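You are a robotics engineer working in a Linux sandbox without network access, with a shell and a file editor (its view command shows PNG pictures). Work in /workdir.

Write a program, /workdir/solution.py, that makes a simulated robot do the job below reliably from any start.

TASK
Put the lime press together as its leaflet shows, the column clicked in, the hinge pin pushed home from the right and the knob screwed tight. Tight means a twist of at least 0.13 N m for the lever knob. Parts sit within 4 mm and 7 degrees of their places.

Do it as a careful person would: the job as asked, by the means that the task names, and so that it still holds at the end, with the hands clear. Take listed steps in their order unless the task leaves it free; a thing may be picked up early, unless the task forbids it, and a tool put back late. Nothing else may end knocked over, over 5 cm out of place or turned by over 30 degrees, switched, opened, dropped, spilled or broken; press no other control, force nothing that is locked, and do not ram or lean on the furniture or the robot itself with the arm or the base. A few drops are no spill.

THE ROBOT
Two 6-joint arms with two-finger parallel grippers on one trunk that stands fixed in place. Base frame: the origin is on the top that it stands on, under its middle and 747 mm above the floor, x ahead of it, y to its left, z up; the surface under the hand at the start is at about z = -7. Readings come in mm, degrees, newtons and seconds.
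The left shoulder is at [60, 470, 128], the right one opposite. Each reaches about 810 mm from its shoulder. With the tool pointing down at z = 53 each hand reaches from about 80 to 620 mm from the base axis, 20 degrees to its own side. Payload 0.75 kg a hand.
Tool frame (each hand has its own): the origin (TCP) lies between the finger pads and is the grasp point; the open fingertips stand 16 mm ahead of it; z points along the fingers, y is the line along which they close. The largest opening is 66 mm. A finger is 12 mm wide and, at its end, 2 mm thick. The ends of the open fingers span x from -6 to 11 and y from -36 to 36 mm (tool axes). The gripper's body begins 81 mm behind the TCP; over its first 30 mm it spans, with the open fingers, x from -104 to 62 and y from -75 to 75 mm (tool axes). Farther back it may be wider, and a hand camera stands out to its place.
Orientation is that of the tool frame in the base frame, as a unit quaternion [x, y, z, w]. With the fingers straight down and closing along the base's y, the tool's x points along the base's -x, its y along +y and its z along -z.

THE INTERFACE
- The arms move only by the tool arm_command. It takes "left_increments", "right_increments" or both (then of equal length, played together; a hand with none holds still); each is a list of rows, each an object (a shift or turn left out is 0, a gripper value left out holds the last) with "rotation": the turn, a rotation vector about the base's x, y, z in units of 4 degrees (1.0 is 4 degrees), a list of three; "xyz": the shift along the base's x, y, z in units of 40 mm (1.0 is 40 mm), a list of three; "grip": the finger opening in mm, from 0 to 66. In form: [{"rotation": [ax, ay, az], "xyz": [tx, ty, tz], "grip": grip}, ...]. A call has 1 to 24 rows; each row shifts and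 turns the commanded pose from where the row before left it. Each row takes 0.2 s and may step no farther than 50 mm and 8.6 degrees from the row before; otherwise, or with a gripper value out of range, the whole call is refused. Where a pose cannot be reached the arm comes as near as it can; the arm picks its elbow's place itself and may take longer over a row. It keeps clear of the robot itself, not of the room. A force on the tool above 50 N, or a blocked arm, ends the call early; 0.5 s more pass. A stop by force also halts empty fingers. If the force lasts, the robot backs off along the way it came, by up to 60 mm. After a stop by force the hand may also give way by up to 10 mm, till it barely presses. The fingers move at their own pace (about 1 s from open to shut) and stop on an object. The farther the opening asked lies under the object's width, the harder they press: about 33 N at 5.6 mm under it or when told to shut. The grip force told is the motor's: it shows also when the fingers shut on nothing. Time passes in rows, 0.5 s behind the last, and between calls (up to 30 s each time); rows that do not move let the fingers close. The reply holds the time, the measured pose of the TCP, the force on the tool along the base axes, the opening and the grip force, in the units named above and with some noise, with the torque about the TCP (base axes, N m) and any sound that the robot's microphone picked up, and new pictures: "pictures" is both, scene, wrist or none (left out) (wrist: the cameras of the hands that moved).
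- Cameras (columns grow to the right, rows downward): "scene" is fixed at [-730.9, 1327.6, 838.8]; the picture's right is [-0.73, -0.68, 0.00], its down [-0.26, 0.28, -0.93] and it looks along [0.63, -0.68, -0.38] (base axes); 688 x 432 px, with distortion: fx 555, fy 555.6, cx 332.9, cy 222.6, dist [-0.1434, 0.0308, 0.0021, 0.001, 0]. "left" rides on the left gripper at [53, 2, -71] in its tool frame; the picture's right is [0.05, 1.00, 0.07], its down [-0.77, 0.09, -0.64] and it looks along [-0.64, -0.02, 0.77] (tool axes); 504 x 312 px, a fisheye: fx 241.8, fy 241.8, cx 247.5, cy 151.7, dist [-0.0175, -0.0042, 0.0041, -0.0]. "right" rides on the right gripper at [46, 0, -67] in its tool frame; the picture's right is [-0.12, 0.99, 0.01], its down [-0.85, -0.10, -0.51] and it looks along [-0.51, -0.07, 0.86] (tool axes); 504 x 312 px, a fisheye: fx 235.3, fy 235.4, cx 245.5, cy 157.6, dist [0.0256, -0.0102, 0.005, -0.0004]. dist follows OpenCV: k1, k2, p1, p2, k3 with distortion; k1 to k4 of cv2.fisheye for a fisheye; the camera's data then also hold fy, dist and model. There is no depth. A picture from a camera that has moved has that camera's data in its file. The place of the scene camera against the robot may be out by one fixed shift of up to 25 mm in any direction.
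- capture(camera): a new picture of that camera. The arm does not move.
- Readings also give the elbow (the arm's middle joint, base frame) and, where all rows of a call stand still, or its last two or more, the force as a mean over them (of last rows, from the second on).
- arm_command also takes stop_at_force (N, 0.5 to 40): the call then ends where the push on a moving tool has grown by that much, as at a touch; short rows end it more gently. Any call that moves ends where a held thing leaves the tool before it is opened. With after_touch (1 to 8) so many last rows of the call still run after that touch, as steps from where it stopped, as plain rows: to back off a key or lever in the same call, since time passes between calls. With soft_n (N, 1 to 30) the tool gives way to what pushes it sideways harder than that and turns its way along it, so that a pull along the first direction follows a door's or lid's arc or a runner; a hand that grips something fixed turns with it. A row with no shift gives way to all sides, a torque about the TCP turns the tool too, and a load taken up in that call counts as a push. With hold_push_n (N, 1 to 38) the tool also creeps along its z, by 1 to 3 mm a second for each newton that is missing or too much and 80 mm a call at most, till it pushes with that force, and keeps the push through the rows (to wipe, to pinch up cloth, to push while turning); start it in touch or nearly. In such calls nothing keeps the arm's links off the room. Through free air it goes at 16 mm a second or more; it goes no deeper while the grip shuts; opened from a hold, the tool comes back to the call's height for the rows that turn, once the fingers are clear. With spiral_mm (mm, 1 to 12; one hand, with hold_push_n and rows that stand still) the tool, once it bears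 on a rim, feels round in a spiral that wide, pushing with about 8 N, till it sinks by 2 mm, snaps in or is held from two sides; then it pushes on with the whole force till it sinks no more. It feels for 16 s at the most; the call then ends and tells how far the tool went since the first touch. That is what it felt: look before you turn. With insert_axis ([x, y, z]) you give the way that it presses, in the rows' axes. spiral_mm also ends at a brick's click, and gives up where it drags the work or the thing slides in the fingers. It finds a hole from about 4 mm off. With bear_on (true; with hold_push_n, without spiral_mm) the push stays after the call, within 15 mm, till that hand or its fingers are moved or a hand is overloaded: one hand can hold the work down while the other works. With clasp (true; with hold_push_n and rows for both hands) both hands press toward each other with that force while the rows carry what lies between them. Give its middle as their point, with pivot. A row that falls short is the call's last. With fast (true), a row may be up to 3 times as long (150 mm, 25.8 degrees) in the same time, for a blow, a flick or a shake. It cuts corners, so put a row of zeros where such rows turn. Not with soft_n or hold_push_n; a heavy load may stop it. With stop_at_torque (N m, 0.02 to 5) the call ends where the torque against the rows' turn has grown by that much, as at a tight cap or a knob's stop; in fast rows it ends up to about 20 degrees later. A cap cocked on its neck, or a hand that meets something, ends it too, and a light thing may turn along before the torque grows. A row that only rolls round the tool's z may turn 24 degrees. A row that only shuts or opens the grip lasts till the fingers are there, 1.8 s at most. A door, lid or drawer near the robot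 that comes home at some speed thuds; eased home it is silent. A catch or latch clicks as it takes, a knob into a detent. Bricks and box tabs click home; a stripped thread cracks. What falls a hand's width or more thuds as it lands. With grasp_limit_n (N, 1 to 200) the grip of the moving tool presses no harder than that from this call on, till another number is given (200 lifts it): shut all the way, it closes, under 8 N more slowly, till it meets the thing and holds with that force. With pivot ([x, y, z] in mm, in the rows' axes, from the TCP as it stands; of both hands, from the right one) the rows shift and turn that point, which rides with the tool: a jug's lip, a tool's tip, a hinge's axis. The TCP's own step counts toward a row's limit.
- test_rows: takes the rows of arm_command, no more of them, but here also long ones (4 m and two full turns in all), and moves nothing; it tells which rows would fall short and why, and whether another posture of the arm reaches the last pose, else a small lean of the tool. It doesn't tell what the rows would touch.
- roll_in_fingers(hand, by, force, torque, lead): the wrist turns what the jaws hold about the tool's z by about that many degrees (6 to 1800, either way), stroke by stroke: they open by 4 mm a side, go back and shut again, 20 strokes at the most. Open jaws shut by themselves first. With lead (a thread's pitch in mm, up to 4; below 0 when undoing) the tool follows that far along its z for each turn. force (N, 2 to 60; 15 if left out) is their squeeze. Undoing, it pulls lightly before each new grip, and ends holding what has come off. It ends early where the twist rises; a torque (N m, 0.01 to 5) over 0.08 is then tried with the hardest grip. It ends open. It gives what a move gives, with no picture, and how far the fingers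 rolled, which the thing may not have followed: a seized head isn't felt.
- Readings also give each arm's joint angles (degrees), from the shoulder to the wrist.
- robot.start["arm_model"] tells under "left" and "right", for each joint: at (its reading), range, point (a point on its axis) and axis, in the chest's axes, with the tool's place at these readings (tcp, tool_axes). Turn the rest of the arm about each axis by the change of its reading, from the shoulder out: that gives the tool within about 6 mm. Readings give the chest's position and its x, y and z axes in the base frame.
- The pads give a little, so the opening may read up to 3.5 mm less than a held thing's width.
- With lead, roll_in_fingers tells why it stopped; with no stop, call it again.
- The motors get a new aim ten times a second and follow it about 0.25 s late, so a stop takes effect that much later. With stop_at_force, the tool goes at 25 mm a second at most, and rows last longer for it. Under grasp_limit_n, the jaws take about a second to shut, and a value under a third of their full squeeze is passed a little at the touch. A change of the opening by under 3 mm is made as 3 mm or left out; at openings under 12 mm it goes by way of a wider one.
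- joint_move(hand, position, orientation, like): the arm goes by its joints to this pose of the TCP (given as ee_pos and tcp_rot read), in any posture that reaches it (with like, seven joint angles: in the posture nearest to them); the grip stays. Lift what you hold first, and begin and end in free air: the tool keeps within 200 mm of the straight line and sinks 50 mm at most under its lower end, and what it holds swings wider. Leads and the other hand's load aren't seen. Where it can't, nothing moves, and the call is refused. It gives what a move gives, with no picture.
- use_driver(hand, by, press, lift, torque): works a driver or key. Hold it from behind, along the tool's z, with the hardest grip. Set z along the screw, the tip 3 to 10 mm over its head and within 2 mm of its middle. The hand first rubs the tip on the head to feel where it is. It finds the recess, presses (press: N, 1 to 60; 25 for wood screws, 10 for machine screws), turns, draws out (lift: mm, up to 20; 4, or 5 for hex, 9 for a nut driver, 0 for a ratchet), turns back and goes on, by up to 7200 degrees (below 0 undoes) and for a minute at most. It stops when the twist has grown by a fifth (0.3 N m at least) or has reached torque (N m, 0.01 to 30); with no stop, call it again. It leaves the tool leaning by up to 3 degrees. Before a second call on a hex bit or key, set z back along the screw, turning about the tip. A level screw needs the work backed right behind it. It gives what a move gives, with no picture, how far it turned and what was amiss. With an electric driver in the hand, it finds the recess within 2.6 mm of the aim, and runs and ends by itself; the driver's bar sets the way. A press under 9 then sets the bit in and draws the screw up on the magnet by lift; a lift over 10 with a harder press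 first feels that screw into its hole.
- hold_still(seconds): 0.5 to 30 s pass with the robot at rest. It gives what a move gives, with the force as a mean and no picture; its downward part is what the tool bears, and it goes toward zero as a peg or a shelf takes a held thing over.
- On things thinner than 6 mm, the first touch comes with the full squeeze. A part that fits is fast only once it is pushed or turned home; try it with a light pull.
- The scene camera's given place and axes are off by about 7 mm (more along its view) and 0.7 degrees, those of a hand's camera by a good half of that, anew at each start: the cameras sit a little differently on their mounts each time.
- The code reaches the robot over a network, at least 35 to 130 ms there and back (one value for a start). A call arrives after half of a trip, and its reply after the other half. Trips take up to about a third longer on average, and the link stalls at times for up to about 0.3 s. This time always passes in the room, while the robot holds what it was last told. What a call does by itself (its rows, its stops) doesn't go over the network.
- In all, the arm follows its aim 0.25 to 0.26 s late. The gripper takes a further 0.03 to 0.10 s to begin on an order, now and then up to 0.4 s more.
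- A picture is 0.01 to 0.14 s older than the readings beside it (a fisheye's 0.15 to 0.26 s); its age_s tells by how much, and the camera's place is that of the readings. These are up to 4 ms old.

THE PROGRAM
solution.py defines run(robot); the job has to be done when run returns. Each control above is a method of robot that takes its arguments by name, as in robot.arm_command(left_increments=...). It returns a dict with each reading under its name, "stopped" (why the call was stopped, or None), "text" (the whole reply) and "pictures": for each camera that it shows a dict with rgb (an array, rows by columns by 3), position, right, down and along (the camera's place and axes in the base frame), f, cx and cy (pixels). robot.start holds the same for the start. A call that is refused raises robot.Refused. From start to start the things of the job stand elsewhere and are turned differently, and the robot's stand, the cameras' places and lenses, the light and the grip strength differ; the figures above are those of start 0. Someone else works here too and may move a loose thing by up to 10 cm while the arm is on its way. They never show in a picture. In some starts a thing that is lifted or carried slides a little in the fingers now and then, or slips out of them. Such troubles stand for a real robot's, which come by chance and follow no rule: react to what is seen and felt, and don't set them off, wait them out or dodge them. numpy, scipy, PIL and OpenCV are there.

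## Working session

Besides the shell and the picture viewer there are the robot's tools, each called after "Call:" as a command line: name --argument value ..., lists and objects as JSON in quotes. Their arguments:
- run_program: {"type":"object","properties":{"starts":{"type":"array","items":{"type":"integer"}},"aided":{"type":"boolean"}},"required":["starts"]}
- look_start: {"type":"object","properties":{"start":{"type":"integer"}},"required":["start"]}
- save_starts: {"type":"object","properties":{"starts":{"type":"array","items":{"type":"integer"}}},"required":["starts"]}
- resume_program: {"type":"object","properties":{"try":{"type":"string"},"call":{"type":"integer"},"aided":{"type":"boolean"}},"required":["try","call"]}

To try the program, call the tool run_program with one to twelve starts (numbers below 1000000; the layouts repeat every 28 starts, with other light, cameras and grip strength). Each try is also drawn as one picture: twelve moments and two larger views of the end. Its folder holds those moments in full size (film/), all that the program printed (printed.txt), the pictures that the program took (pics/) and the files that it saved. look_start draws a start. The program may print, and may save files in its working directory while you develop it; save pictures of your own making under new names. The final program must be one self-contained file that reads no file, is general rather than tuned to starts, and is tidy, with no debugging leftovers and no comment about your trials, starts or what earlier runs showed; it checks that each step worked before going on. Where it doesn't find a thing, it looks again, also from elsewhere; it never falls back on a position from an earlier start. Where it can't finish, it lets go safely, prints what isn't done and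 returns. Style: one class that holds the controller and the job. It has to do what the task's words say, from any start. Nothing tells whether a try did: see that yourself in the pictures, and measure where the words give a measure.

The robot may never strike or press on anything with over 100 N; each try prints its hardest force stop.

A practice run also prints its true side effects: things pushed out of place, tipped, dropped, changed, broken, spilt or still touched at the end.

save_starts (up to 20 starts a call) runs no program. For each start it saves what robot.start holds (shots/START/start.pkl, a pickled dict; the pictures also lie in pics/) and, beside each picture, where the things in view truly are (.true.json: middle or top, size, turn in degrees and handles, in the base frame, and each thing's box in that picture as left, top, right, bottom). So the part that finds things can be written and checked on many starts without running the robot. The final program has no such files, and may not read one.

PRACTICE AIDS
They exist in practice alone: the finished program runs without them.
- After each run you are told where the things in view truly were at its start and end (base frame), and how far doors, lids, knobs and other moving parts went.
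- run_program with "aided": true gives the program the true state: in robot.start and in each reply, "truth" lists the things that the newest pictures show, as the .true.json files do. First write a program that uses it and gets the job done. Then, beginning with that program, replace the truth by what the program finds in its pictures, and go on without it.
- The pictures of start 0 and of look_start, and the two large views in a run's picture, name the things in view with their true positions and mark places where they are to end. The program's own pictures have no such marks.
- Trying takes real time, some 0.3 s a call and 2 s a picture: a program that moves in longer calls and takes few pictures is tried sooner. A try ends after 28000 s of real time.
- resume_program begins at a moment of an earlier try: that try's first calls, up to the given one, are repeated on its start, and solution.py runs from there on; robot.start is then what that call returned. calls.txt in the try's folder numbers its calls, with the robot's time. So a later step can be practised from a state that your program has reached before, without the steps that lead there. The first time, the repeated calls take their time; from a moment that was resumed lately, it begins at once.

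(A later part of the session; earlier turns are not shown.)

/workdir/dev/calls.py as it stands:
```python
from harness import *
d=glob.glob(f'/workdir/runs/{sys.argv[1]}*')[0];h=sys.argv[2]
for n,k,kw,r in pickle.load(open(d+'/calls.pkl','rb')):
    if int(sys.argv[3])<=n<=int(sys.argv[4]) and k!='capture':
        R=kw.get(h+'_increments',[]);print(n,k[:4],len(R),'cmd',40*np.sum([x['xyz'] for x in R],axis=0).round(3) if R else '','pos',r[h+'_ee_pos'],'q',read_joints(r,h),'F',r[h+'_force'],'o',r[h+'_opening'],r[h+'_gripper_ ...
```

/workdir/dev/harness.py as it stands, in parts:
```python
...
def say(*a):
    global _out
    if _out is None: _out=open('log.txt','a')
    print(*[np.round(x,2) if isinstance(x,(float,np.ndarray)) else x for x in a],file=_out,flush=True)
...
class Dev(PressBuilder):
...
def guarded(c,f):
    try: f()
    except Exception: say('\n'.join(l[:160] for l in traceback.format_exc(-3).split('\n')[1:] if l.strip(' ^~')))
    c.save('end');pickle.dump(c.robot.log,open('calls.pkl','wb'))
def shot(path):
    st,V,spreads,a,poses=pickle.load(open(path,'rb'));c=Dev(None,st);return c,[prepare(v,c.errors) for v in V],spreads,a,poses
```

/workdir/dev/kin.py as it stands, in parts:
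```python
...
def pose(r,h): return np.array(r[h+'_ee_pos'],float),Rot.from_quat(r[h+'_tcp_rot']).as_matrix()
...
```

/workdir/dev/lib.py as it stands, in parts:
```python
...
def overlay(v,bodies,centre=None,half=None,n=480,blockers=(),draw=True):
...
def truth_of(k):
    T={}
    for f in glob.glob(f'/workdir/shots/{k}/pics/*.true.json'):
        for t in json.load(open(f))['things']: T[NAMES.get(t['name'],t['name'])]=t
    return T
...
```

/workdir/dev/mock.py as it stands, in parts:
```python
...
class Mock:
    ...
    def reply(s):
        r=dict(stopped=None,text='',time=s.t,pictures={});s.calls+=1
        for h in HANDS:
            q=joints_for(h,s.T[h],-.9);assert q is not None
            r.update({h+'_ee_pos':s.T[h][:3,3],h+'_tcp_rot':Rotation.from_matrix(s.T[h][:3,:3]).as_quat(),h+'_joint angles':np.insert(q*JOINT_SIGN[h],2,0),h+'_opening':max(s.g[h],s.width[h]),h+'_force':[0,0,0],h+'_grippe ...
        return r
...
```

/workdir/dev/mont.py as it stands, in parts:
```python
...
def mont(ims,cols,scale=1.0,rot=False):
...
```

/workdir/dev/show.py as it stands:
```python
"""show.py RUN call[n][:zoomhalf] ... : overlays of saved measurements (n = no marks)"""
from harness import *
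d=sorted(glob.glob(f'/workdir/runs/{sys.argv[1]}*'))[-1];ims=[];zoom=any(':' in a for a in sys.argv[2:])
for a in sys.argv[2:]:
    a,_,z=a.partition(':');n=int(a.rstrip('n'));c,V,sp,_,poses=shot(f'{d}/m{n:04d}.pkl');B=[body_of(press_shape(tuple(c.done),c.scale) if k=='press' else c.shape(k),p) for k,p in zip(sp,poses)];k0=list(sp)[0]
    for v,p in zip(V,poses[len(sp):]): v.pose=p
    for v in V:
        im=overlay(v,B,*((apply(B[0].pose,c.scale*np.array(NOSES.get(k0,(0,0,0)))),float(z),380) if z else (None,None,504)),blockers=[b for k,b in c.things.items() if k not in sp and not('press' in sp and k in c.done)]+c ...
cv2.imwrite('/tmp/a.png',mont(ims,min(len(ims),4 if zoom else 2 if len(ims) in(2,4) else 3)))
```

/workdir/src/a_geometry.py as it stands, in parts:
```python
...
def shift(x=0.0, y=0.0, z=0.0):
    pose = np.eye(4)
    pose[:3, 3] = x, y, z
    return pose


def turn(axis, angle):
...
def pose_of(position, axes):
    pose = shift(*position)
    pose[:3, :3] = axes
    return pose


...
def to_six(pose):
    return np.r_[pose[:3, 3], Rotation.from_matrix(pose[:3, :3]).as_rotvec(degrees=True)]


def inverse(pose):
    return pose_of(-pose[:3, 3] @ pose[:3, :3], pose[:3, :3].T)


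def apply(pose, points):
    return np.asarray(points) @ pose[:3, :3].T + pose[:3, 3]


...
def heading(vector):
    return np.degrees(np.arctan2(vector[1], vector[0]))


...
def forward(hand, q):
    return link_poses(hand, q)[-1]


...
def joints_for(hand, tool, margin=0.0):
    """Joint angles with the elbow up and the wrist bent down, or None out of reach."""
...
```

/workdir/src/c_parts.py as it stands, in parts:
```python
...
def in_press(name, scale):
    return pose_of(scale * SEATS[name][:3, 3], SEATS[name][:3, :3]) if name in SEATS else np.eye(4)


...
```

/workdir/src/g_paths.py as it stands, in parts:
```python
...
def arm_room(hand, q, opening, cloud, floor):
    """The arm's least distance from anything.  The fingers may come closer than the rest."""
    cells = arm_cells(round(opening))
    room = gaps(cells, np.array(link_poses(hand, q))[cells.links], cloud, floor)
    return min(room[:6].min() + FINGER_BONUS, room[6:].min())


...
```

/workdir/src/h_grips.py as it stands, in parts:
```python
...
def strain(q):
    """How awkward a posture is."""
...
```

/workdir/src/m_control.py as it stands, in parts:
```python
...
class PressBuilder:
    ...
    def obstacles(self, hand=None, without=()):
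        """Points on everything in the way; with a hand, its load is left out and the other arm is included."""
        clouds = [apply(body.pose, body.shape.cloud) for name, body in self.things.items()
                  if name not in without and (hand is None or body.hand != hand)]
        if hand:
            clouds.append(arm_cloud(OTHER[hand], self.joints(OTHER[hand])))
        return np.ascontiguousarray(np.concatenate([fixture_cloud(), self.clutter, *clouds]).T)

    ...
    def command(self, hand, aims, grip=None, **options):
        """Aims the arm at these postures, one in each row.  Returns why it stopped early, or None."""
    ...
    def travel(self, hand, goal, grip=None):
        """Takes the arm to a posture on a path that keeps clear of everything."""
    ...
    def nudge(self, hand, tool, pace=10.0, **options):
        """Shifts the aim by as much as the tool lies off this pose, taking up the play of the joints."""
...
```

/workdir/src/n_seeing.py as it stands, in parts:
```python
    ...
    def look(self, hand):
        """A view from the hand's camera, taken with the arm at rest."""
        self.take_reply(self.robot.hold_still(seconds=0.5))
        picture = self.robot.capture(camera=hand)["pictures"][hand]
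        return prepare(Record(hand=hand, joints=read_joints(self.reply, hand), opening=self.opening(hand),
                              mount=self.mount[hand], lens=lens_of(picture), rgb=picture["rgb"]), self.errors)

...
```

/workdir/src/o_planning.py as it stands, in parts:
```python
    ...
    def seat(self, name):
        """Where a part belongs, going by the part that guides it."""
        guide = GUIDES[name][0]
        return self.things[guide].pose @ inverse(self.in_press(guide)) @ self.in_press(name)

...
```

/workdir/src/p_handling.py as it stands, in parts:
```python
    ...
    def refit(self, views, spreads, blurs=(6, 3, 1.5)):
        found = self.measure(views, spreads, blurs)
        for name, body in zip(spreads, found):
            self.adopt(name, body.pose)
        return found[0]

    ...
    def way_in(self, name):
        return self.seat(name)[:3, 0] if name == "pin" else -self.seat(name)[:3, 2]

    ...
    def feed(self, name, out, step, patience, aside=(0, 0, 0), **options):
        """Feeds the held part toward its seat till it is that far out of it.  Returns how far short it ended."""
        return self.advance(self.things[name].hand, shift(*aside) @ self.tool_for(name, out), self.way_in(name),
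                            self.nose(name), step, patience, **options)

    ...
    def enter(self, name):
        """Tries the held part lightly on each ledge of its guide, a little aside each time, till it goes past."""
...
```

```bash
cd /workdir/dev && python3 show.py 024 679 740 && cp /tmp/a.png /tmp/b.png && python3 show.py 024 740:45 740n:45 709n:40; python3 calls.py 024 right 696 702
```

```text
696 arm_ 1 cmd [-0.24 -0.12 -1.92] pos [297.2, -26.6, 231.6] q [ 56.17  10.89  80.29  16.19  63.61 -39.09] F [0.3, -1.4, 0.8] o 14.5 32.9 
697 arm_ 1 cmd [-0.04  0.12 -1.8 ] pos [297.0, -25.9, 230.2] q [ 56.19  11.08  80.27  16.3   63.58 -39.1 ] F [1.6, 0.7, 2.0] o 14.5 32.9 
698 arm_ 1 cmd [ 0.16 -0.72 -0.28] pos [296.9, -26.1, 228.5] q [ 56.13  11.09  80.57  16.5   63.38 -39.11] F [2.1, 1.1, 4.0] o 14.5 33.5 
699 arm_ 1 cmd [-0.12 -0.44 -0.28] pos [297.2, -25.7, 228.1] q [ 56.    11.09  80.76  16.92  63.07 -39.38] F [2.3, 1.7, 7.8] o 14.2 33.8 
700 arm_ 1 cmd [-0.44 -1.16  0.96] pos [297.0, -25.9, 228.0] q [ 56.1   10.8   81.25  16.73  62.48 -39.37] F [3.1, 3.0, 6.9] o 14.2 32.7 
701 arm_ 1 cmd [-0.04 -0.2  -8.12] pos [297.0, -26.5, 227.9] q [ 56.04  10.71  81.38  16.8   62.46 -39.63] F [1.9, 2.0, 5.1] o 14.2 32.7 
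702 arm_ 2 cmd [ 1.24  0.04 16.16] pos [296.9, -26.5, 227.9] q [ 56.03  10.71  81.4   16.86  62.45 -39.57] F [2.3, 3.8, 0.1] o 14.2 32.8 
```

View /tmp/b.png

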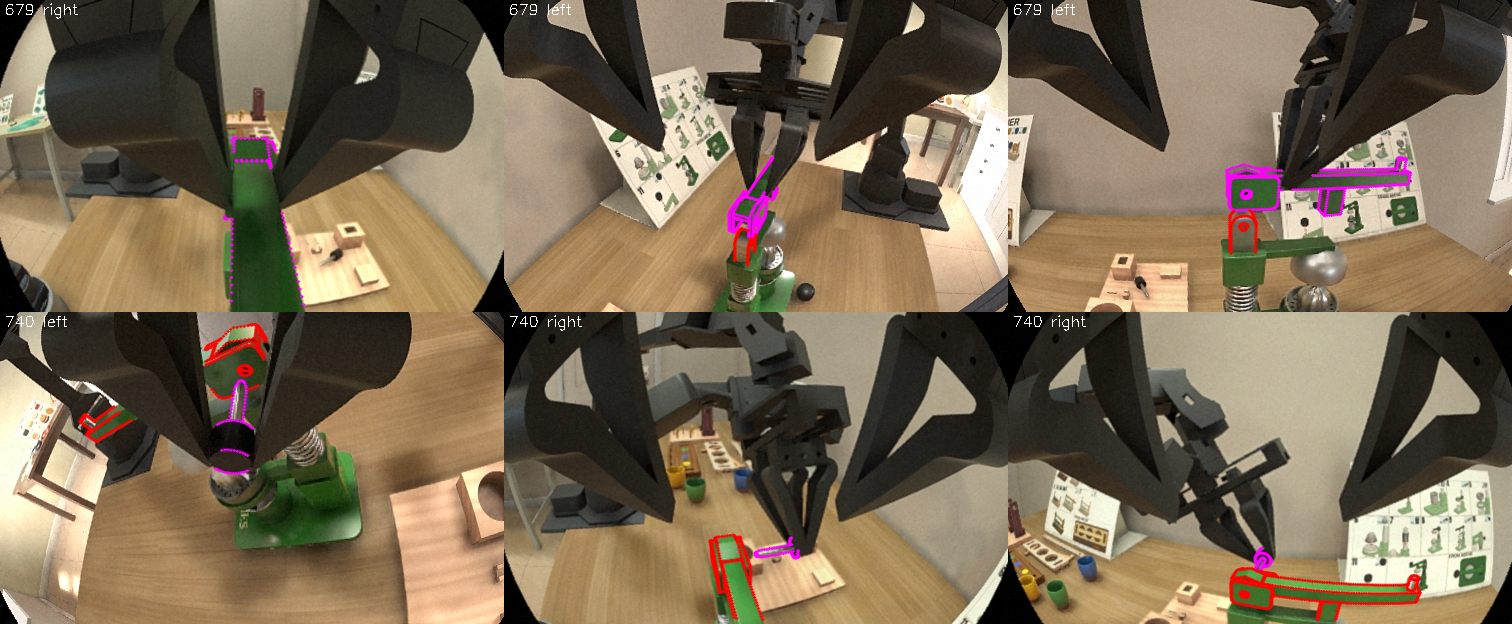

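View /tmp/a.png

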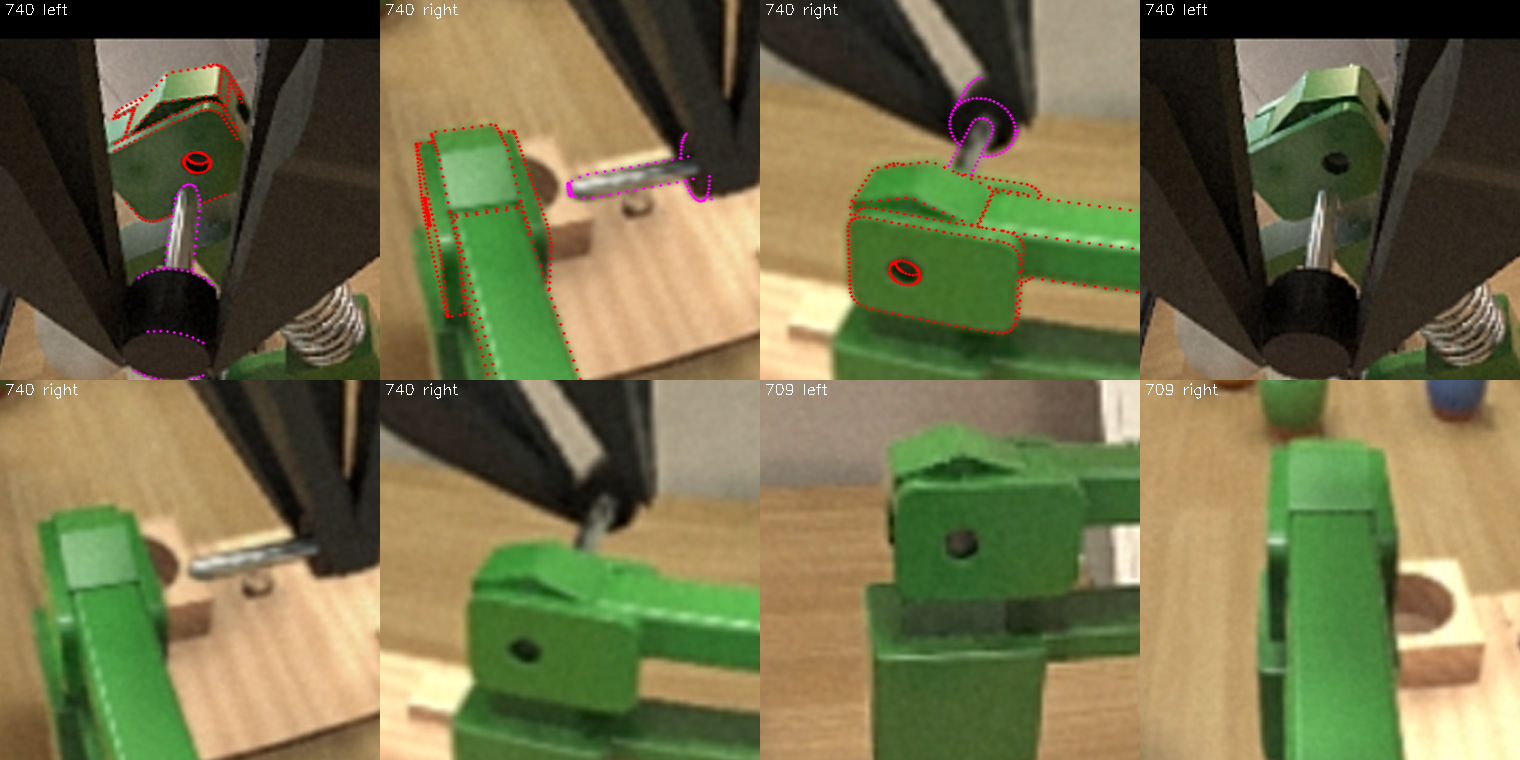

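```bash
cd /workdir && cat > solution.py <<'E'
import sys; sys.path.insert(0,'/workdir/dev')
from harness import *
def run(robot):
    c=Dev(robot,'/workdir/runs/024_start11/state_pin_lined.pkl')
    def job():
        n='pin'
        say(c.enter(n));c.feed(n,0,1.5,4,steer=.3)
        c.refit([c.look(h) for h in HANDS],{n:IN_HAND,'lever':IN_PLAY});say(to_six(inverse(c.seat(n)@c.things[n].spin)@c.things[n].pose))
    guarded(c,job)
E
```

```text
(no output)
```

Call:
resume_program --try "024_start11" --call 740

```text
start 11: the program ran to its end; ended at 929 s after 121 calls; force stops 0; side effects: press pin is still touched; picture: runs/025_start11/film.png
truly, at the start (base frame, mm): lime press base middle [389.0, -45.0, 41.0], turned -79.0 degrees; steel juice cup middle [293.0, -190.0, 23.0], turned -162.0 degrees; funnel holder middle [457.0, -256.0, 11.0], turned 59.0 degrees; press funnel middle [196.0, 153.0, 17.0], turned 29.0 degrees; strainer cone middle [145.0, -266.0, 15.0], turned -95.0 degrees; return spring middle [306.0, -319.0, 20.0], turned 159.0 degrees; press head middle [375.0, -429.0, 14.0], turned 59.0 degrees; press lever middle [523.0, -79.0, 22.0], turned 1.0 degrees; hinge pin middle [439.0, 142.0, 17.0], turned 28.0 degrees; press column middle [487.0, 185.0, 91.0], turned 90.0 degrees; lever knob middle [220.0, -84.0, 12.0], turned 132.0 degrees; blue clay cup middle [441.0, 467.0, 25.0], turned -77.0 degrees; green clay cup middle [307.0, 441.0, 25.0], turned -119.0 degrees; yellow clay cup middle [257.0, 530.0, 25.0], turned -116.0 degrees; deck rest middle [422.0, 696.0, 4.0], turned -76.0 degrees; tasting carrier leaflet middle [649.0, 712.0, 139.0], turned -90.0 degrees
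truly, at the end (base frame, mm): lime press base middle [299.0, -44.0, 41.0], turned -2.0 degrees; steel juice cup middle [299.0, -68.0, 34.0], turned -106.0 degrees; funnel holder middle [299.0, -39.0, 96.0], turned -2.0 degrees; press funnel middle [298.0, -69.0, 85.0], turned 40.0 degrees; strainer cone middle [298.0, -71.0, 112.0], turned -65.0 degrees; return spring middle [300.0, 7.0, 132.0], turned 164.0 degrees; press head middle [299.0, -36.0, 170.0], turned -2.0 degrees; press lever middle [298.0, -66.0, 209.0], turned -1.0 degrees; hinge pin middle [331.0, 5.0, 210.0], turned -1.0 degrees; press column middle [301.0, 6.0, 137.0], turned -2.0 degrees; lever knob middle [220.0, -84.0, 12.0], turned 132.0 degrees; press parts rack middle [417.0, 146.0, 18.0], turned -89.0 degrees
```

```bash
cd /workdir && dev/lg; cd dev; python3 calls.py 025 left 740 800 | cut -c1-75,125-170
```

```text
752 adv 3.3 n12 [-3.3 -1.1 -0.7] F [7 -7 2]
757 adv 3.9 n4 [3.9 0.1 -0.2] F [-7 8 -2]
760 adv 4.7 n3 [-4.6 0.5 -0.7] F [3 -4 3]
764 adv 3.8 n3 [3.9 0.7 -0.5] F [-9 9 -2]
773 adv 3.4 n9 [-3.4 -1.2 0.2] F [6 -5 0]
777 adv -0.2 n3 [-0.3 -1.9 -0.6] F [-5 6 -2]
785 adv 3.6 n8 [-3.6 -0.6 -0.6] F [8 -9 3]
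789 adv -0.1 n3 [-0.2 -2.3 1.1] F [-5 6 -4]
797 adv 3.4 n8 [-3.3 -1. -0.9] F [8 -10 3]
802 adv 3.8 n4 [3.8 -1.4 -1.7] F [-8 8 -3]
805 adv 7.6 n3 [-7.6 -1.2 -1.8] F [0 0 1]
807 adv 0.5 n1 [0.4 -1.9 -0.1] F [-2 3 -1]
815 adv 3.1 n8 [-3.1 -1.6 0.4] F [7 -8 2]
820 adv 4.0 n4 [4. 0.1 -1.3] F [-8 7 -3]
830 adv 3.4 n10 [-3.4 -1.1 -1.4] F [8 -9 4]
835 adv 3.9 n4 [3.9 0.5 1. ] F [-8 9 -2]
838 adv 8.0 n3 [-7.9 -0.4 -0. ] F [-1 2 0]
840 adv 0.4 n1 [0.4 -0.5 0.6] F [-5 6 -3]
846 adv 4.8 n6 [-4.8 -0.9 -0.2] F [2 -3 0]
849 adv 0.1 n2 [-0.1 -5.5 0.7] F [-5 5 -3]
False
857 adv 28.9 n8 [-28.9 0.1 0.3] F [6 -7 2]
861 measure pin sup0.59 seen55 d[0.1 -0.2 -0.4 -0. -1.7 0.2] lever sup0.59 seen336 d[2.1 1.3 -0.1 0.3 0.1 1. ]
[-28.08 0.56 -0.4 0.29 -1.73 -0.59]
== saved end call 861 t 929.1 cpu 1.74
741 arm_ 1 cmd [-0.84  0.8  -0.2 ] pos [360.6, 10.6, 212.9] q [-51.97  23.0 o 16.5 32.6 
742 arm_ 1 cmd [-1.48 -0.2   0.  ] pos [358.8, 10.9, 212.8] q [-52.28  22.8 o 16.5 32.9 
743 arm_ 1 cmd [-1.52 -0.6   0.04] pos [357.6, 10.6, 212.3] q [-52.41  22.7 o 16.5 32.7 
744 arm_ 1 cmd [-1.48 -0.08  0.32] pos [355.6, 10.1, 212.0] q [-52.89  22.2] o 16.5 32.8 
745 arm_ 1 cmd [-2.92  0.88  0.44] pos [351.8, 10.4, 212.1] q [-53.19  22.1] o 16.5 32.8 
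746 arm_ 1 cmd [-0.68 -0.76  1.24] pos [351.5, 9.9, 213.9] q [-53.19  21.76o 16.5 33.0 
747 arm_ 1 cmd [-1.44  0.72 -0.92] pos [348.9, 10.5, 213.6] q [-53.38  21.2 o 16.5 33.3 
748 arm_ 1 cmd [-1.32  0.28 -0.56] pos [347.5, 11.2, 213.1] q [-53.39  21.2] o 16.5 32.5 
749 arm_ 1 cmd [-1.04  0.16 -0.32] pos [346.7, 10.6, 213.3] q [-53.51  21.2 o 16.5 32.9 
750 arm_ 1 cmd [-1.48  0.12 -0.2 ] pos [346.5, 11.1, 213.3] q [-53.51  21.0 o 16.5 32.6 
751 arm_ 1 cmd [-1.48 -0.16 -0.28] pos [346.3, 11.5, 213.2] q [-53.5   20.9 o 16.5 32.7 
752 arm_ 1 cmd [-1.52 -0.52 -0.28] pos [346.2, 12.0, 213.5] q [-53.62  20.3 o 16.5 32.9 
753 arm_ 1 cmd [ 5.28  1.6  -4.76] pos [346.0, 12.0, 213.2] q [-53.55  20.1 o 16.5 33.0 
754 arm_ 1 cmd [ 3.6  -0.68 -4.2 ] pos [346.0, 12.0, 213.3] q [-53.52  20.14] o 16.5 33.4 
755 arm_ 1 cmd [ 2.48 -0.08  0.  ] pos [346.3, 12.2, 213.6] q [-53.53  20.3] o 16.5 33.0 
756 arm_ 1 cmd [ 2.48 -0.08  0.  ] pos [347.6, 11.8, 213.6] q [-53.36  20.7] o 16.5 32.9 
757 arm_ 1 cmd [ 2.48 -0.08  0.  ] pos [347.5, 10.4, 213.1] q [-53.35  21.1] o 16.5 33.0 
758 arm_ 1 cmd [-4.4   2.4   7.84] pos [347.5, 11.6, 212.9] q [-53.38  21.1] o 16.5 33.5 
759 arm_ 1 cmd [-0.76 -1.36  1.6 ] pos [347.6, 11.4, 213.4] q [-53.52  21.1] o 16.5 33.3 
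760 arm_ 1 cmd [-2.  -0.8 -0.2] pos [347.6, 10.4, 213.6] q [-53.63  21.13  16.5 32.8 
761 arm_ 1 cmd [-2.48 -0.84 -4.88] pos [347.5, 10.3, 213.6] q [-53.6   21.1 o 16.5 33.0 
762 arm_ 1 cmd [ 3.6  -0.64 -4.24] pos [347.4, 11.1, 213.5] q [-53.52  21.1] o 16.5 33.6 
763 arm_ 1 cmd [ 2.48 -0.12  0.  ] pos [347.6, 10.3, 213.5] q [-53.52  21.5] o 16.5 32.6 
764 arm_ 1 cmd [ 2.48 -0.08  0.  ] pos [347.7, 9.9, 213.5] q [-53.5   21.86 o 16.5 33.2 
765 arm_ 1 cmd [-3.96  0.76  8.96] pos [351.9, 9.9, 212.1] q [-53.26  21.63o 16.5 33.1 
766 arm_ 1 cmd [-1.4  -1.16  0.28] pos [350.8, 11.1, 211.4] q [-53.24  21.6] o 16.5 33.4 
767 arm_ 1 cmd [-1.6  -1.12  2.6 ] pos [349.9, 10.7, 213.4] q [-53.3   21.6] o 16.5 33.3 
768 arm_ 1 cmd [-1.84 -0.16  0.8 ] pos [348.9, 9.6, 214.3] q [-53.38  21.6  o 16.5 32.6 
769 arm_ 1 cmd [-0.84  0.6  -0.52] pos [347.6, 8.5, 216.4] q [-53.65  21.28o 16.5 33.3 
770 arm_ 1 cmd [-1.44  1.16 -2.36] pos [346.5, 10.1, 214.2] q [-53.64  21.0 o 16.5 32.9 
771 arm_ 1 cmd [-1.44 -0.04 -0.2 ] pos [346.5, 10.2, 214.1] q [-53.63  21.  o 16.5 32.9 
772 arm_ 1 cmd [-1.96  0.48 -0.52] pos [346.5, 10.6, 214.1] q [-53.7   20.9 o 16.5 32.7 
773 arm_ 1 cmd [-2.   -0.84 -0.04] pos [346.5, 11.2, 213.7] q [-53.71  20.9 o 16.5 32.7 
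774 arm_ 1 cmd [ 6.76  2.08 -4.76] pos [346.3, 10.9, 212.9] q [-53.7   20.9 o 16.5 32.9 
775 arm_ 1 cmd [ 3.6  -0.64 -4.24] pos [346.7, 11.9, 214.0] q [-53.6   21.0] o 16.5 32.7 
776 arm_ 1 cmd [ 2.48 -0.12  0.  ] pos [348.6, 11.6, 213.2] q [-53.46  21.4] o 16.5 33.0 
777 arm_ 1 cmd [ 2.48 -0.12  0.  ] pos [351.8, 12.5, 213.6] q [-53.11  21.6] o 16.5 33.3 
778 arm_ 1 cmd [-4.04  0.08  7.32] pos [351.1, 10.4, 212.8] q [-53.12  21.6 o 16.5 33.1 
779 arm_ 1 cmd [-1.24  1.32  0.04] pos [350.7, 11.7, 210.4] q [-53.12  21.3 o 16.5 33.0 
780 arm_ 1 cmd [-1.4  -0.2   4.04] pos [350.1, 13.0, 212.1] q [-53.1   21.1] o 16.5 33.2 
781 arm_ 1 cmd [-0.84 -2.12 -5.96] pos [348.3, 13.4, 213.7] q [-53.27  21.1] o 16.5 32.7 
782 arm_ 1 cmd [-2.24 -1.04 -0.32] pos [347.4, 11.0, 212.9] q [-53.51  21.0 o 16.5 33.2 
783 arm_ 1 cmd [-1.72  0.76  0.72] pos [347.0, 11.3, 212.2] q [-53.54  20.8 o 16.5 32.6 
784 arm_ 1 cmd [-1.88  0.68 -0.4 ] pos [346.7, 12.2, 212.6] q [-53.5   20.6 o 16.5 33.1 
785 arm_ 1 cmd [-1.84  0.08 -0.64] pos [346.6, 12.3, 212.6] q [-53.48  20.5 o 16.5 32.6 
786 arm_ 1 cmd [ 6.72  2.44 -1.72] pos [346.8, 12.4, 212.6] q [-53.46  20.5 o 16.5 33.0 
787 arm_ 1 cmd [ 3.6  -0.64 -4.2 ] pos [346.8, 12.2, 212.7] q [-53.46  20.6] o 16.5 32.7 
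788 arm_ 1 cmd [ 2.48 -0.12  0.  ] pos [347.5, 11.9, 212.6] q [-53.41  20.9] o 16.5 32.9 
789 arm_ 1 cmd [ 2.48 -0.08  0.  ] pos [351.6, 12.8, 211.8] q [-52.97  21.3] o 16.5 33.1 
790 arm_ 1 cmd [-2.96 -1.04  4.84] pos [352.0, 13.3, 214.3] q [-52.88  21.3] o 16.5 33.3 
791 arm_ 1 cmd [-1.04 -1.6   0.04] pos [351.8, 12.8, 215.9] q [-52.97  21.3] o 16.5 33.2 
792 arm_ 1 cmd [-2.28  0.   -2.56] pos [351.0, 11.2, 214.1] q [-53.16  21.3 o 16.5 33.7 
793 arm_ 1 cmd [-3.12  2.56  7.12] pos [349.3, 11.9, 212.4] q [-53.21  21.3 o 16.5 33.5 
794 arm_ 1 cmd [-1.24  0.48  2.08] pos [347.1, 12.5, 213.6] q [-53.34  21.1 o 16.5 33.6 
795 arm_ 1 cmd [-0.68 -1.16  1.  ] pos [346.6, 11.7, 215.5] q [-53.56  20.8 o 16.5 33.4 
796 arm_ 1 cmd [-1.8   0.16 -1.04] pos [346.5, 12.1, 215.5] q [-53.56  20.5 o 16.5 32.9 
797 arm_ 1 cmd [-1.72  0.12 -1.08] pos [346.4, 13.2, 215.1] q [-53.51  20.3 o 16.5 33.0 
798 arm_ 1 cmd [ 6.08  2.2  -3.6 ] pos [346.6, 13.4, 214.7] q [-53.48  20.3 o 16.5 33.0 
799 arm_ 1 cmd [ 3.6  -0.68 -4.2 ] pos [346.5, 13.4, 214.7] q [-53.47  20.3] o 16.5 32.9 
800 arm_ 1 cmd [ 2.48 -0.12  0.  ] pos [346.8, 13.5, 215.0] q [-53.38  20.5] o 16.5 33.1 
```

```bash
cd /workdir && cat > solution.py <<'E'
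import sys; sys.path.insert(0,'/workdir/dev')
from harness import *
def run(robot):
    c=Dev(robot,'/workdir/runs/025_start11/state_end.pkl')
    def job():
        n='pin';h='left'
        def rel(): return to_six(inverse(c.seat(n)@c.things[n].spin)@c.things[n].pose)
        def see(): c.refit([c.look(h) for h in HANDS],{n:IN_HAND,'lever':IN_PLAY});say(rel(),c.reply['left_force'])
        hole=apply(c.things['lever'].pose,(0,0,24))
        for tilt in (30,45,55,62):
            q=joints_for('right',shift(*hole)@turn('z',heading(c.way_in(n)))@turn('y',-tilt)@DOWN@shift(z=-60))
        cam=pose_of(hole-130*c.way_in(n),(turn('z',heading(c.way_in(n)))@turn('y',-40)@DOWN@c.mount['right'])[:3,:3])
        q=joints_for('right',cam@inverse(c.mount['right']));say(q)
        c.travel('right',q);see()
        c.feed(n,0,2,10,steer=0);see()
        c.feed(n,0,2,10,steer=0);see()
    guarded(c,job)
E
```

```text
(no output)
```

Call:
resume_program --try "025_start11" --call 861

```text
start 11: the program ran to its end; ended at 929 s after 0 calls; force stops 0; side effects: press pin is still touched; picture: runs/026_start11/film.png
truly, at the start (base frame, mm): lime press base middle [389.0, -45.0, 41.0], turned -79.0 degrees; steel juice cup middle [293.0, -190.0, 23.0], turned -162.0 degrees; funnel holder middle [457.0, -256.0, 11.0], turned 59.0 degrees; press funnel middle [196.0, 153.0, 17.0], turned 29.0 degrees; strainer cone middle [145.0, -266.0, 15.0], turned -95.0 degrees; return spring middle [306.0, -319.0, 20.0], turned 159.0 degrees; press head middle [375.0, -429.0, 14.0], turned 59.0 degrees; press lever middle [523.0, -79.0, 22.0], turned 1.0 degrees; hinge pin middle [439.0, 142.0, 17.0], turned 28.0 degrees; press column middle [487.0, 185.0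, 91.0], turned 90.0 degrees; lever knob middle [220.0, -84.0, 12.0], turned 132.0 degrees; blue clay cup middle [441.0, 467.0, 25.0], turned -77.0 degrees; green clay cup middle [307.0, 441.0, 25.0], turned -119.0 degrees; yellow clay cup middle [257.0, 530.0, 25.0], turned -116.0 degrees; deck rest middle [422.0, 696.0, 4.0], turned -76.0 degrees; tasting carrier leaflet middle [649.0, 712.0, 139.0], turned -90.0 degrees
truly, at the end (base frame, mm): lime press base middle [299.0, -44.0, 41.0], turned -2.0 degrees; steel juice cup middle [299.0, -68.0, 34.0], turned -106.0 degrees; funnel holder middle [299.0, -39.0, 96.0], turned -2.0 degrees; press funnel middle [298.0, -69.0, 85.0], turned 40.0 degrees; strainer cone middle [298.0, -71.0, 112.0], turned -65.0 degrees; return spring middle [300.0, 7.0, 132.0], turned 164.0 degrees; press head middle [299.0, -36.0, 170.0], turned -2.0 degrees; press lever middle [298.0, -66.0, 209.0], turned -1.0 degrees; hinge pin middle [331.0, 5.0, 210.0], turned -1.0 degrees; press column middle [301.0, 6.0, 137.0], turned -2.0 degrees; lever knob middle [220.0, -84.0, 12.0], turned 132.0 degrees; press parts rack middle [417.0, 146.0, 18.0], turned -89.0 degrees
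```

```bash
cd /workdir && dev/lg; cd dev; cat calls.py; python3 calls.py 026 left 740 1800 | sed 's/q \[[^]]*\]//' | tail -32
```

```text
None
 File "/workdir/dev/harness.py", line 44, in guarded
 try: f()
 File "solution.py", line 14, in job
 c.travel('right',q);see()
 File "SRC", line 1212, in travel
 raise RuntimeError(f"the {hand} arm can't reach its place")
RuntimeError: the right arm can't reach its place
== saved end call 861 t 929.2 cpu 0.94
from harness import *
d=glob.glob(f'/workdir/runs/{sys.argv[1]}*')[0];h=sys.argv[2]
for n,k,kw,r in pickle.load(open(d+'/calls.pkl','rb')):
    if int(sys.argv[3])<=n<=int(sys.argv[4]) and k!='capture':
        R=kw.get(h+'_increments',[]);print(n,k[:4],len(R),'cmd',40*np.sum([x['xyz'] for x in R],axis=0).round(3) if R else '','pos',r[h+'_ee_pos'],'q',read_joints(r,h),'F',r[h+'_force'],'o',r[h+'_opening'],r[h+'_gripper_force'],r['stopped'] or '')
```

```bash
cd /workdir && cat > solution.py <<'E'
import sys; sys.path.insert(0,'/workdir/dev')
from harness import *
def run(robot):
    c=Dev(robot,'/workdir/runs/025_start11/state_end.pkl')
    def job():
        n='pin';h='left'
        def rel(): return to_six(inverse(c.seat(n)@c.things[n].spin)@c.things[n].pose)
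        def see(): c.refit([c.look(h) for h in HANDS],{n:IN_HAND,'lever':IN_PLAY});say(rel(),c.reply['left_force'])
        hole=apply(c.things['lever'].pose,(0,0,24));O=[];cl=c.obstacles('right')
        for tilt,yaw,d in itertools.product((20,30,40,50),(-20,-10,0,10,20),(90,110,130,150)):
            cam=pose_of(hole+d*c.way_in(n),(turn('z',heading(-c.way_in(n))+yaw)@turn('y',-tilt)@DOWN@c.mount['right'])[:3,:3])
            q=joints_for('right',cam@inverse(c.mount['right']),5)
            if strain(q)<99 and arm_room('right',q,66,cl,c.table)>25: O.append((strain(q)+d/20+abs(yaw)/20+abs(tilt-50)/20,q))
        q=min(O,key=lambda o:o[0])[1];say(q)
        c.travel('right',q);c.nudge('right',forward('right',q));see()
        c.feed(n,0,2,10,steer=0);see()
        c.feed(n,0,2,10,steer=0);see()
    guarded(c,job)
E
```

```text
(no output)
```

Call:
resume_program --try "025_start11" --call 861

```text
start 11: the program ran to its end; ended at 929 s after 0 calls; force stops 0; side effects: press pin is still touched; picture: runs/027_start11/film.png
truly, at the start (base frame, mm): lime press base middle [389.0, -45.0, 41.0], turned -79.0 degrees; steel juice cup middle [293.0, -190.0, 23.0], turned -162.0 degrees; funnel holder middle [457.0, -256.0, 11.0], turned 59.0 degrees; press funnel middle [196.0, 153.0, 17.0], turned 29.0 degrees; strainer cone middle [145.0, -266.0, 15.0], turned -95.0 degrees; return spring middle [306.0, -319.0, 20.0], turned 159.0 degrees; press head middle [375.0, -429.0, 14.0], turned 59.0 degrees; press lever middle [523.0, -79.0, 22.0], turned 1.0 degrees; hinge pin middle [439.0, 142.0, 17.0], turned 28.0 degrees; press column middle [487.0, 185.0, 91.0], turned 90.0 degrees; lever knob middle [220.0, -84.0, 12.0], turned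 132.0 degrees; blue clay cup middle [441.0, 467.0, 25.0], turned -77.0 degrees; green clay cup middle [307.0, 441.0, 25.0], turned -119.0 degrees; yellow clay cup middle [257.0, 530.0, 25.0], turned -116.0 degrees; deck rest middle [422.0, 696.0, 4.0], turned -76.0 degrees; tasting carrier leaflet middle [649.0, 712.0, 139.0], turned -90.0 degrees
truly, at the end (base frame, mm): lime press base middle [299.0, -44.0, 41.0], turned -2.0 degrees; steel juice cup middle [299.0, -68.0, 34.0], turned -106.0 degrees; funnel holder middle [299.0, -39.0, 96.0], turned -2.0 degrees; press funnel middle [298.0, -69.0, 85.0], turned 40.0 degrees; strainer cone middle [298.0, -71.0, 112.0], turned -65.0 degrees; return spring middle [300.0, 7.0, 132.0], turned 164.0 degrees; press head middle [299.0, -36.0, 170.0], turned -2.0 degrees; press lever middle [298.0, -66.0, 209.0], turned -1.0 degrees; hinge pin middle [331.0, 5.0, 210.0], turned -1.0 degrees; press column middle [301.0, 6.0, 137.0], turned -2.0 degrees; lever knob middle [220.0, -84.0, 12.0], turned 132.0 degrees; press parts rack middle [417.0, 146.0, 18.0], turned -89.0 degrees
```

```bash
cd /workdir && dev/lg; cd dev; python3 calls.py 027 left 740 1800 | sed 's/q \[[^]]*\]//' | tail -32
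```

```text
 File "/workdir/dev/harness.py", line 44, in guarded
 try: f()
 File "solution.py", line 14, in job
 q=min(O,key=lambda o:o[0])[1];say(q)
ValueError: min() iterable argument is empty
== saved end call 861 t 929.2 cpu 0.92
```

```bash
cd /workdir && cat > solution.py <<'E'
import sys; sys.path.insert(0,'/workdir/dev')
from harness import *
def run(robot):
    c=Dev(robot,'/workdir/runs/025_start11/state_end.pkl')
    def job():
        n='pin';h='left'
        def rel(): return to_six(inverse(c.seat(n)@c.things[n].spin)@c.things[n].pose)
        def see(): c.refit([c.look(h) for h in HANDS],{n:IN_HAND,'lever':IN_PLAY});say(rel(),c.reply['left_force'])
        c.feed(n,0,2,10,steer=0);see()
        c.feed(n,0,2,10,steer=0);see()
        c.command(h,[c.aim[h]]*2,hold_push_n=5,spiral_mm=3,insert_axis=c.way_in(n).tolist());say(rel(),c.reply['time'],c.reply[h+'_force'],[l for l in c.reply['text'].split('\n') if not l.startswith(('left','right','chest'))]);see()
    guarded(c,job)
E
```

```text
(no output)
```

Call:
resume_program --try "025_start11" --call 861

```text
start 11: the program ran to its end; ended at 961 s after 34 calls; force stops 0; side effects: press pin is still touched; picture: runs/028_start11/film.png
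truly, at the start (base frame, mm): lime press base middle [389.0, -45.0, 41.0], turned -79.0 degrees; steel juice cup middle [293.0, -190.0, 23.0], turned -162.0 degrees; funnel holder middle [457.0, -256.0, 11.0], turned 59.0 degrees; press funnel middle [196.0, 153.0, 17.0], turned 29.0 degrees; strainer cone middle [145.0, -266.0, 15.0], turned -95.0 degrees; return spring middle [306.0, -319.0, 20.0], turned 159.0 degrees; press head middle [375.0, -429.0, 14.0], turned 59.0 degrees; press lever middle [523.0, -79.0, 22.0], turned 1.0 degrees; hinge pin middle [439.0, 142.0, 17.0], turned 28.0 degrees; press column middle [487.0, 185.0, 91.0], turned 90.0 degrees; lever knob middle [220.0, -84.0, 12.0], turned 132.0 degrees; blue clay cup middle [441.0, 467.0, 25.0], turned -77.0 degrees; green clay cup middle [307.0, 441.0, 25.0], turned -119.0 degrees; yellow clay cup middle [257.0, 530.0, 25.0], turned -116.0 degrees; deck rest middle [422.0, 696.0, 4.0], turned -76.0 degrees; tasting carrier leaflet middle [649.0, 712.0, 139.0], turned -90.0 degrees
truly, at the end (base frame, mm): lime press base middle [264.0, -43.0, 41.0], turned 21.0 degrees; steel juice cup middle [274.0, -66.0, 34.0], turned -83.0 degrees; funnel holder middle [262.0, -39.0, 96.0], turned 21.0 degrees; press funnel middle [274.0, -66.0, 85.0], turned 63.0 degrees; strainer cone middle [274.0, -68.0, 112.0], turned -42.0 degrees; return spring middle [246.0, 4.0, 132.0], turned -172.0 degrees; press head middle [261.0, -36.0, 170.0], turned 22.0 degrees; press lever middle [271.0, -65.0, 209.0], turned 21.0 degrees; hinge pin middle [275.0, 7.0, 211.0], turned 0.0 degrees; press column middle [246.0, 4.0, 137.0], turned 21.0 degrees; lever knob middle [206.0, -90.0, 12.0], turned 133.0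 degrees; press parts rack middle [417.0, 146.0, 18.0], turned -89.0 degrees
```

```bash
cd /workdir && dev/lg; cd dev; python3 calls.py 028 left 740 1800 | sed 's/q \[[^]]*\]//' | grep -v hold| tail -32
```

```text
882 adv -2.0 n21 [1.7 -8.3 -1.4] F [7 -4 2]
886 measure pin sup0.57 seen38 d[-0.1 -0.1 0.2 -0. -0.5 0.1] lever sup0.19 seen341 d[-0.2 -0.1 0.6 -0.4 -0.3 1.2]
[3.68 -5.35 4.41 -0.39 -2.02 -0.91] [7.3, -4.3, 2.0]
886 adv -3.3 n0 [3. -6.6 -1.2] F [7 -4 2]
890 measure pin sup0.55 seen34 d[0.1 -0.1 -0. -0. -0.2 0. ] lever sup0.19 seen347 d[0. 1.4 -0.3 -0.5 -0.2 0.6]
[2.9 -3.62 4.6 -0.88 -2.71 -1.35] [6.9, -3.6, 2.2]
891 STOPPED stopped in row 2 (left hand): it sank and bears again, or is held from two sides; the commanded pose is now the measured one
[25.99 2.34 1.92 -0.9 -2.72 -0.86] 958.8 [-2.5, 3.4, -2.6] ['time: 958.8', 'the left tool went since the first touch: [-22.8, -6.6, 0.1]', 'stopped in row 2 (left hand): it sank and bears again, or is held from two sides; the commanded pose is now the measured one']
895 measure pin sup0.45 seen51 d[1.2 -0.4 -1.4 -0. 3.8 0.1] lever sup0.21 seen369 d[-0.9 -2. -0.9 0.5 0.2 0. ]
[23.42 0.47 4.15 -0.4 1.18 -1.01] [-1.1, 2.6, -1.7]
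== saved end call 895 t 960.9 cpu 1.4
862 arm_ 1 cmd [-1.96  0.12 -0.04] pos [346.6, 12.3, 212.5]  F [8.9, -9.4, 1.9] o 16.5 33.3 
863 arm_ 1 cmd [-1.96  0.12 -0.04] pos [346.5, 12.7, 212.5]  F [7.8, -9.2, 2.3] o 16.5 32.6 
864 arm_ 1 cmd [-1.96  0.12 -0.04] pos [346.2, 13.4, 212.4]  F [10.0, -11.7, 1.2] o 16.5 33.3 
865 arm_ 1 cmd [-1.96  0.12 -0.04] pos [345.8, 14.1, 212.7]  F [10.8, -11.9, 1.2] o 16.5 32.9 
866 arm_ 1 cmd [-1.96  0.12 -0.04] pos [345.4, 15.1, 212.8]  F [10.8, -10.2, 1.9] o 16.5 32.9 
867 arm_ 1 cmd [-1.96  0.16 -0.04] pos [344.2, 16.2, 213.1]  F [11.1, -9.6, 2.1] o 16.5 33.3 
868 arm_ 1 cmd [-1.96  0.16 -0.04] pos [343.1, 17.4, 213.3]  F [11.6, -10.4, 1.5] o 16.5 32.8 
869 arm_ 1 cmd [-1.96  0.16 -0.04] pos [342.3, 18.0, 213.4]  F [11.3, -9.9, 0.9] o 16.5 33.0 
870 arm_ 1 cmd [-1.96  0.16 -0.04] pos [340.6, 18.7, 213.8]  F [12.0, -9.9, 2.2] o 16.5 33.2 
871 arm_ 1 cmd [-1.96  0.16 -0.04] pos [339.3, 19.3, 213.7]  F [10.0, -8.2, 2.6] o 16.5 32.6 
872 arm_ 1 cmd [-1.96  0.16 -0.04] pos [338.3, 19.3, 214.1]  F [10.8, -9.2, 2.3] o 16.5 33.4 
873 arm_ 1 cmd [-1.96  0.16 -0.04] pos [337.2, 20.1, 214.0]  F [11.3, -7.6, 1.4] o 16.5 33.0 
874 arm_ 1 cmd [-1.96  0.16 -0.04] pos [335.9, 20.2, 214.2]  F [12.0, -8.0, 2.8] o 16.5 33.0 
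875 arm_ 1 cmd [-1.96  0.16 -0.04] pos [335.1, 20.6, 214.0]  F [10.4, -5.7, 1.3] o 16.5 33.4 
876 arm_ 1 cmd [-1.96  0.16 -0.04] pos [331.7, 21.0, 214.1]  F [10.4, -6.9, 1.8] o 16.5 33.2 
877 arm_ 1 cmd [-1.96  0.16 -0.04] pos [329.6, 21.8, 214.4]  F [11.1, -3.8, 2.3] o 16.5 32.9 
878 arm_ 1 cmd [-1.96  0.16 -0.04] pos [328.5, 21.4, 214.0]  F [11.2, -7.0, 1.2] o 16.5 33.1 
879 arm_ 1 cmd [-1.96  0.16 -0.04] pos [325.4, 22.1, 214.2]  F [10.1, -5.7, 1.5] o 16.5 33.2 
880 arm_ 1 cmd [-1.96  0.16 -0.04] pos [323.6, 22.1, 214.6]  F [11.5, -7.5, 1.4] o 16.5 33.1 
881 arm_ 1 cmd [-1.96  0.16 -0.04] pos [323.0, 22.3, 214.7]  F [11.2, -7.7, 1.3] o 16.5 33.5 
882 arm_ 1 cmd [-1.96  0.16 -0.04] pos [316.8, 21.5, 214.3]  F [6.9, -3.5, 1.7] o 16.5 33.0 
891 arm_ 2 cmd [0. 0. 0.] pos [290.9, 13.7, 214.8]  F [-2.5, 3.4, -2.6] o 16.5 33.4 stopped in row 2 (left hand): it sank and bears again, or is held from two sides; the commanded pose is now the measured one
```

```bash
cd /workdir/dev && python3 show.py 025 861n:22 861:22 && cp /tmp/a.png /tmp/b.png && python3 show.py 028 886n:32 895n:45 && python3 -c "
import cv2,numpy as np
cv2.imwrite('/tmp/a.png',np.vstack([cv2.imread('/tmp/b.png'),cv2.imread('/tmp/a.png')]))"
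```

```text
(no output)
```

View /tmp/a.png

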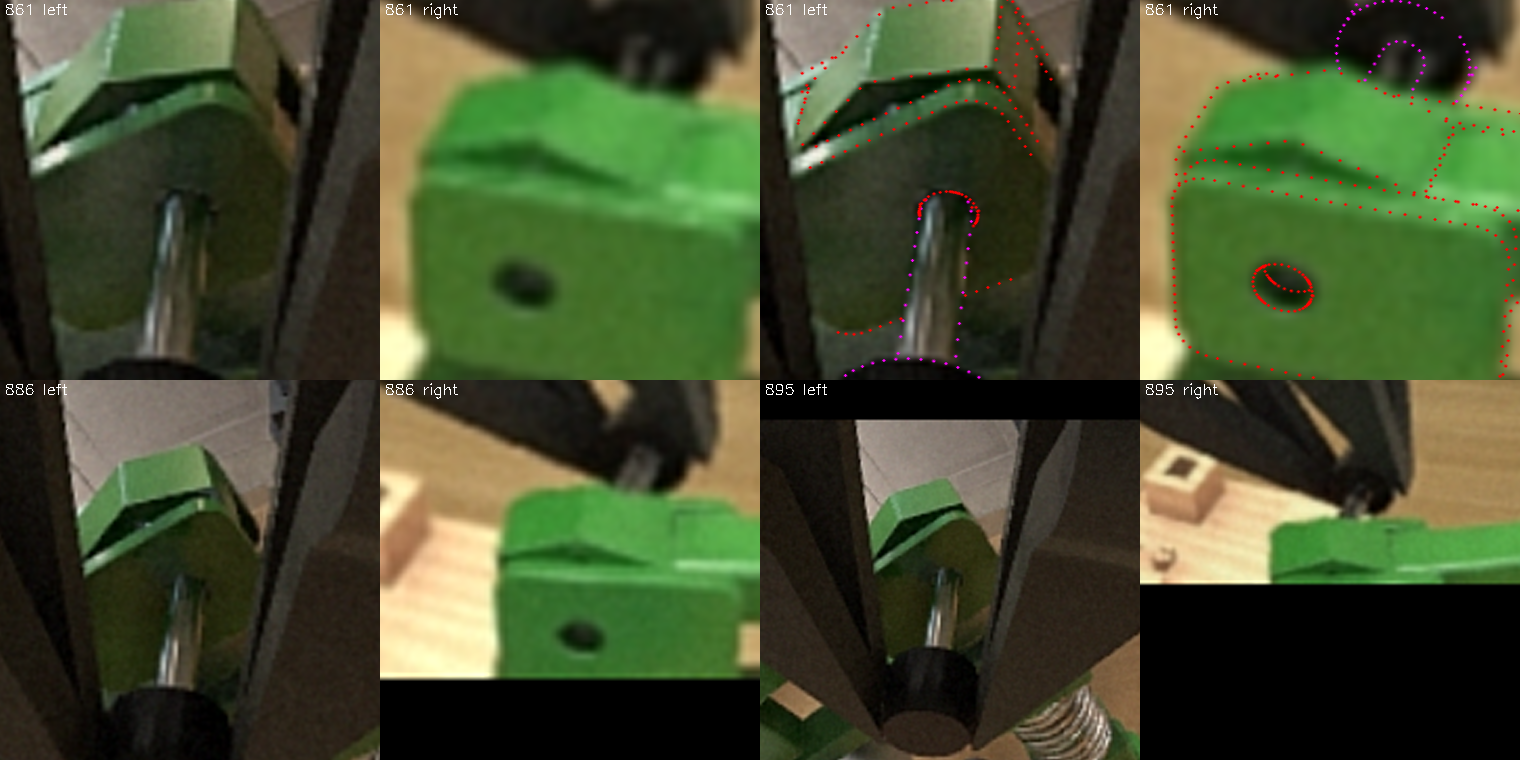

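```bash
cd /workdir/dev && cat > /tmp/x.py <<'E'
import sys; sys.path.insert(0,'/workdir/dev')
from harness import *
T=truth_of(11)
for k in('pin','lever','column','knob'): print(T.get(k))
ims=[]
for n,i in ((709,0),(740,0),(740,2),(730,0)):
    c,V,sp,a,poses=shot(f'/workdir/runs/024_start11/m{n:04d}.pkl');v=V[i];v.pose=poses[len(sp)+i]
    L=poses[list(sp).index('lever')] if 'lever' in sp else poses[1]@c.in_press('lever')
    e=apply(inverse(L),v.pose[:3,3])-(0,0,24);print(n,e)
    v.rgb=(255*(v.rgb/255.)**.55).astype(np.uint8)
    ims.append(overlay(v,[],apply(L,(0,11.4*np.sign(e[1]),24)),9,380))
c,V,sp,a,poses=shot(f'/workdir/runs/024_start11/m0724.pkl');ims.append(overlay(V[0],[],apply(poses[0],(24,0,8.8)),14,380))
c,V,sp,a,poses=shot(f'/workdir/runs/024_start11/m0714.pkl');ims.append(overlay(V[0],[],apply(poses[0],(14,0,8.8)),28,380))
c,V,sp,a,poses=shot(f'/workdir/runs/024_start11/m0679.pkl');ims.append(overlay(V[1],[],apply(poses[0],(0,0,20)),32,380));ims.append(overlay(V[2],[],apply(poses[0],(0,0,20)),32,380))
cv2.imwrite('/tmp/a.png',mont(ims,4))
E
python3 /tmp/x.py
```

```text
{'name': 'hinge pin', 'centre': [439.0, 142.0, 17.0], 'size': [46.0, 18.0, 18.0], 'yaw': 28.0, 'tilt': 0, 'foot_top_z': [8.0, 26.0], 'box': [68, 72, 91, 100]}
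{'name': 'press lever', 'centre': [523.0, -79.0, 22.0], 'size': [23.0, 171.0, 49.0], 'yaw': 1.0, 'tilt': 0, 'foot_top_z': [-2.0, 47.0], 'box': [-1, 117, 48, 137]}
{'name': 'press column', 'centre': [487.0, 185.0, 91.0], 'size': [14.0, 20.0, 166.0], 'yaw': 90.0, 'tilt': 0, 'foot_top_z': [8.0, 174.0], 'box': [38, 108, 101, 168]}
{'name': 'lever knob', 'centre': [220.0, -84.0, 12.0], 'size': [32.0, 32.0, 30.0], 'yaw': 132.0, 'tilt': 0, 'foot_top_z': [-2.0, 27.0], 'box': [-20, -21, 8, 12]}
709 [ -25.36 -176.15  103.44]
740 [-50.63 117.52  66.07]
740 [  53.35 -182.58  140.32]
730 [-46.36 130.83  62.64]
```

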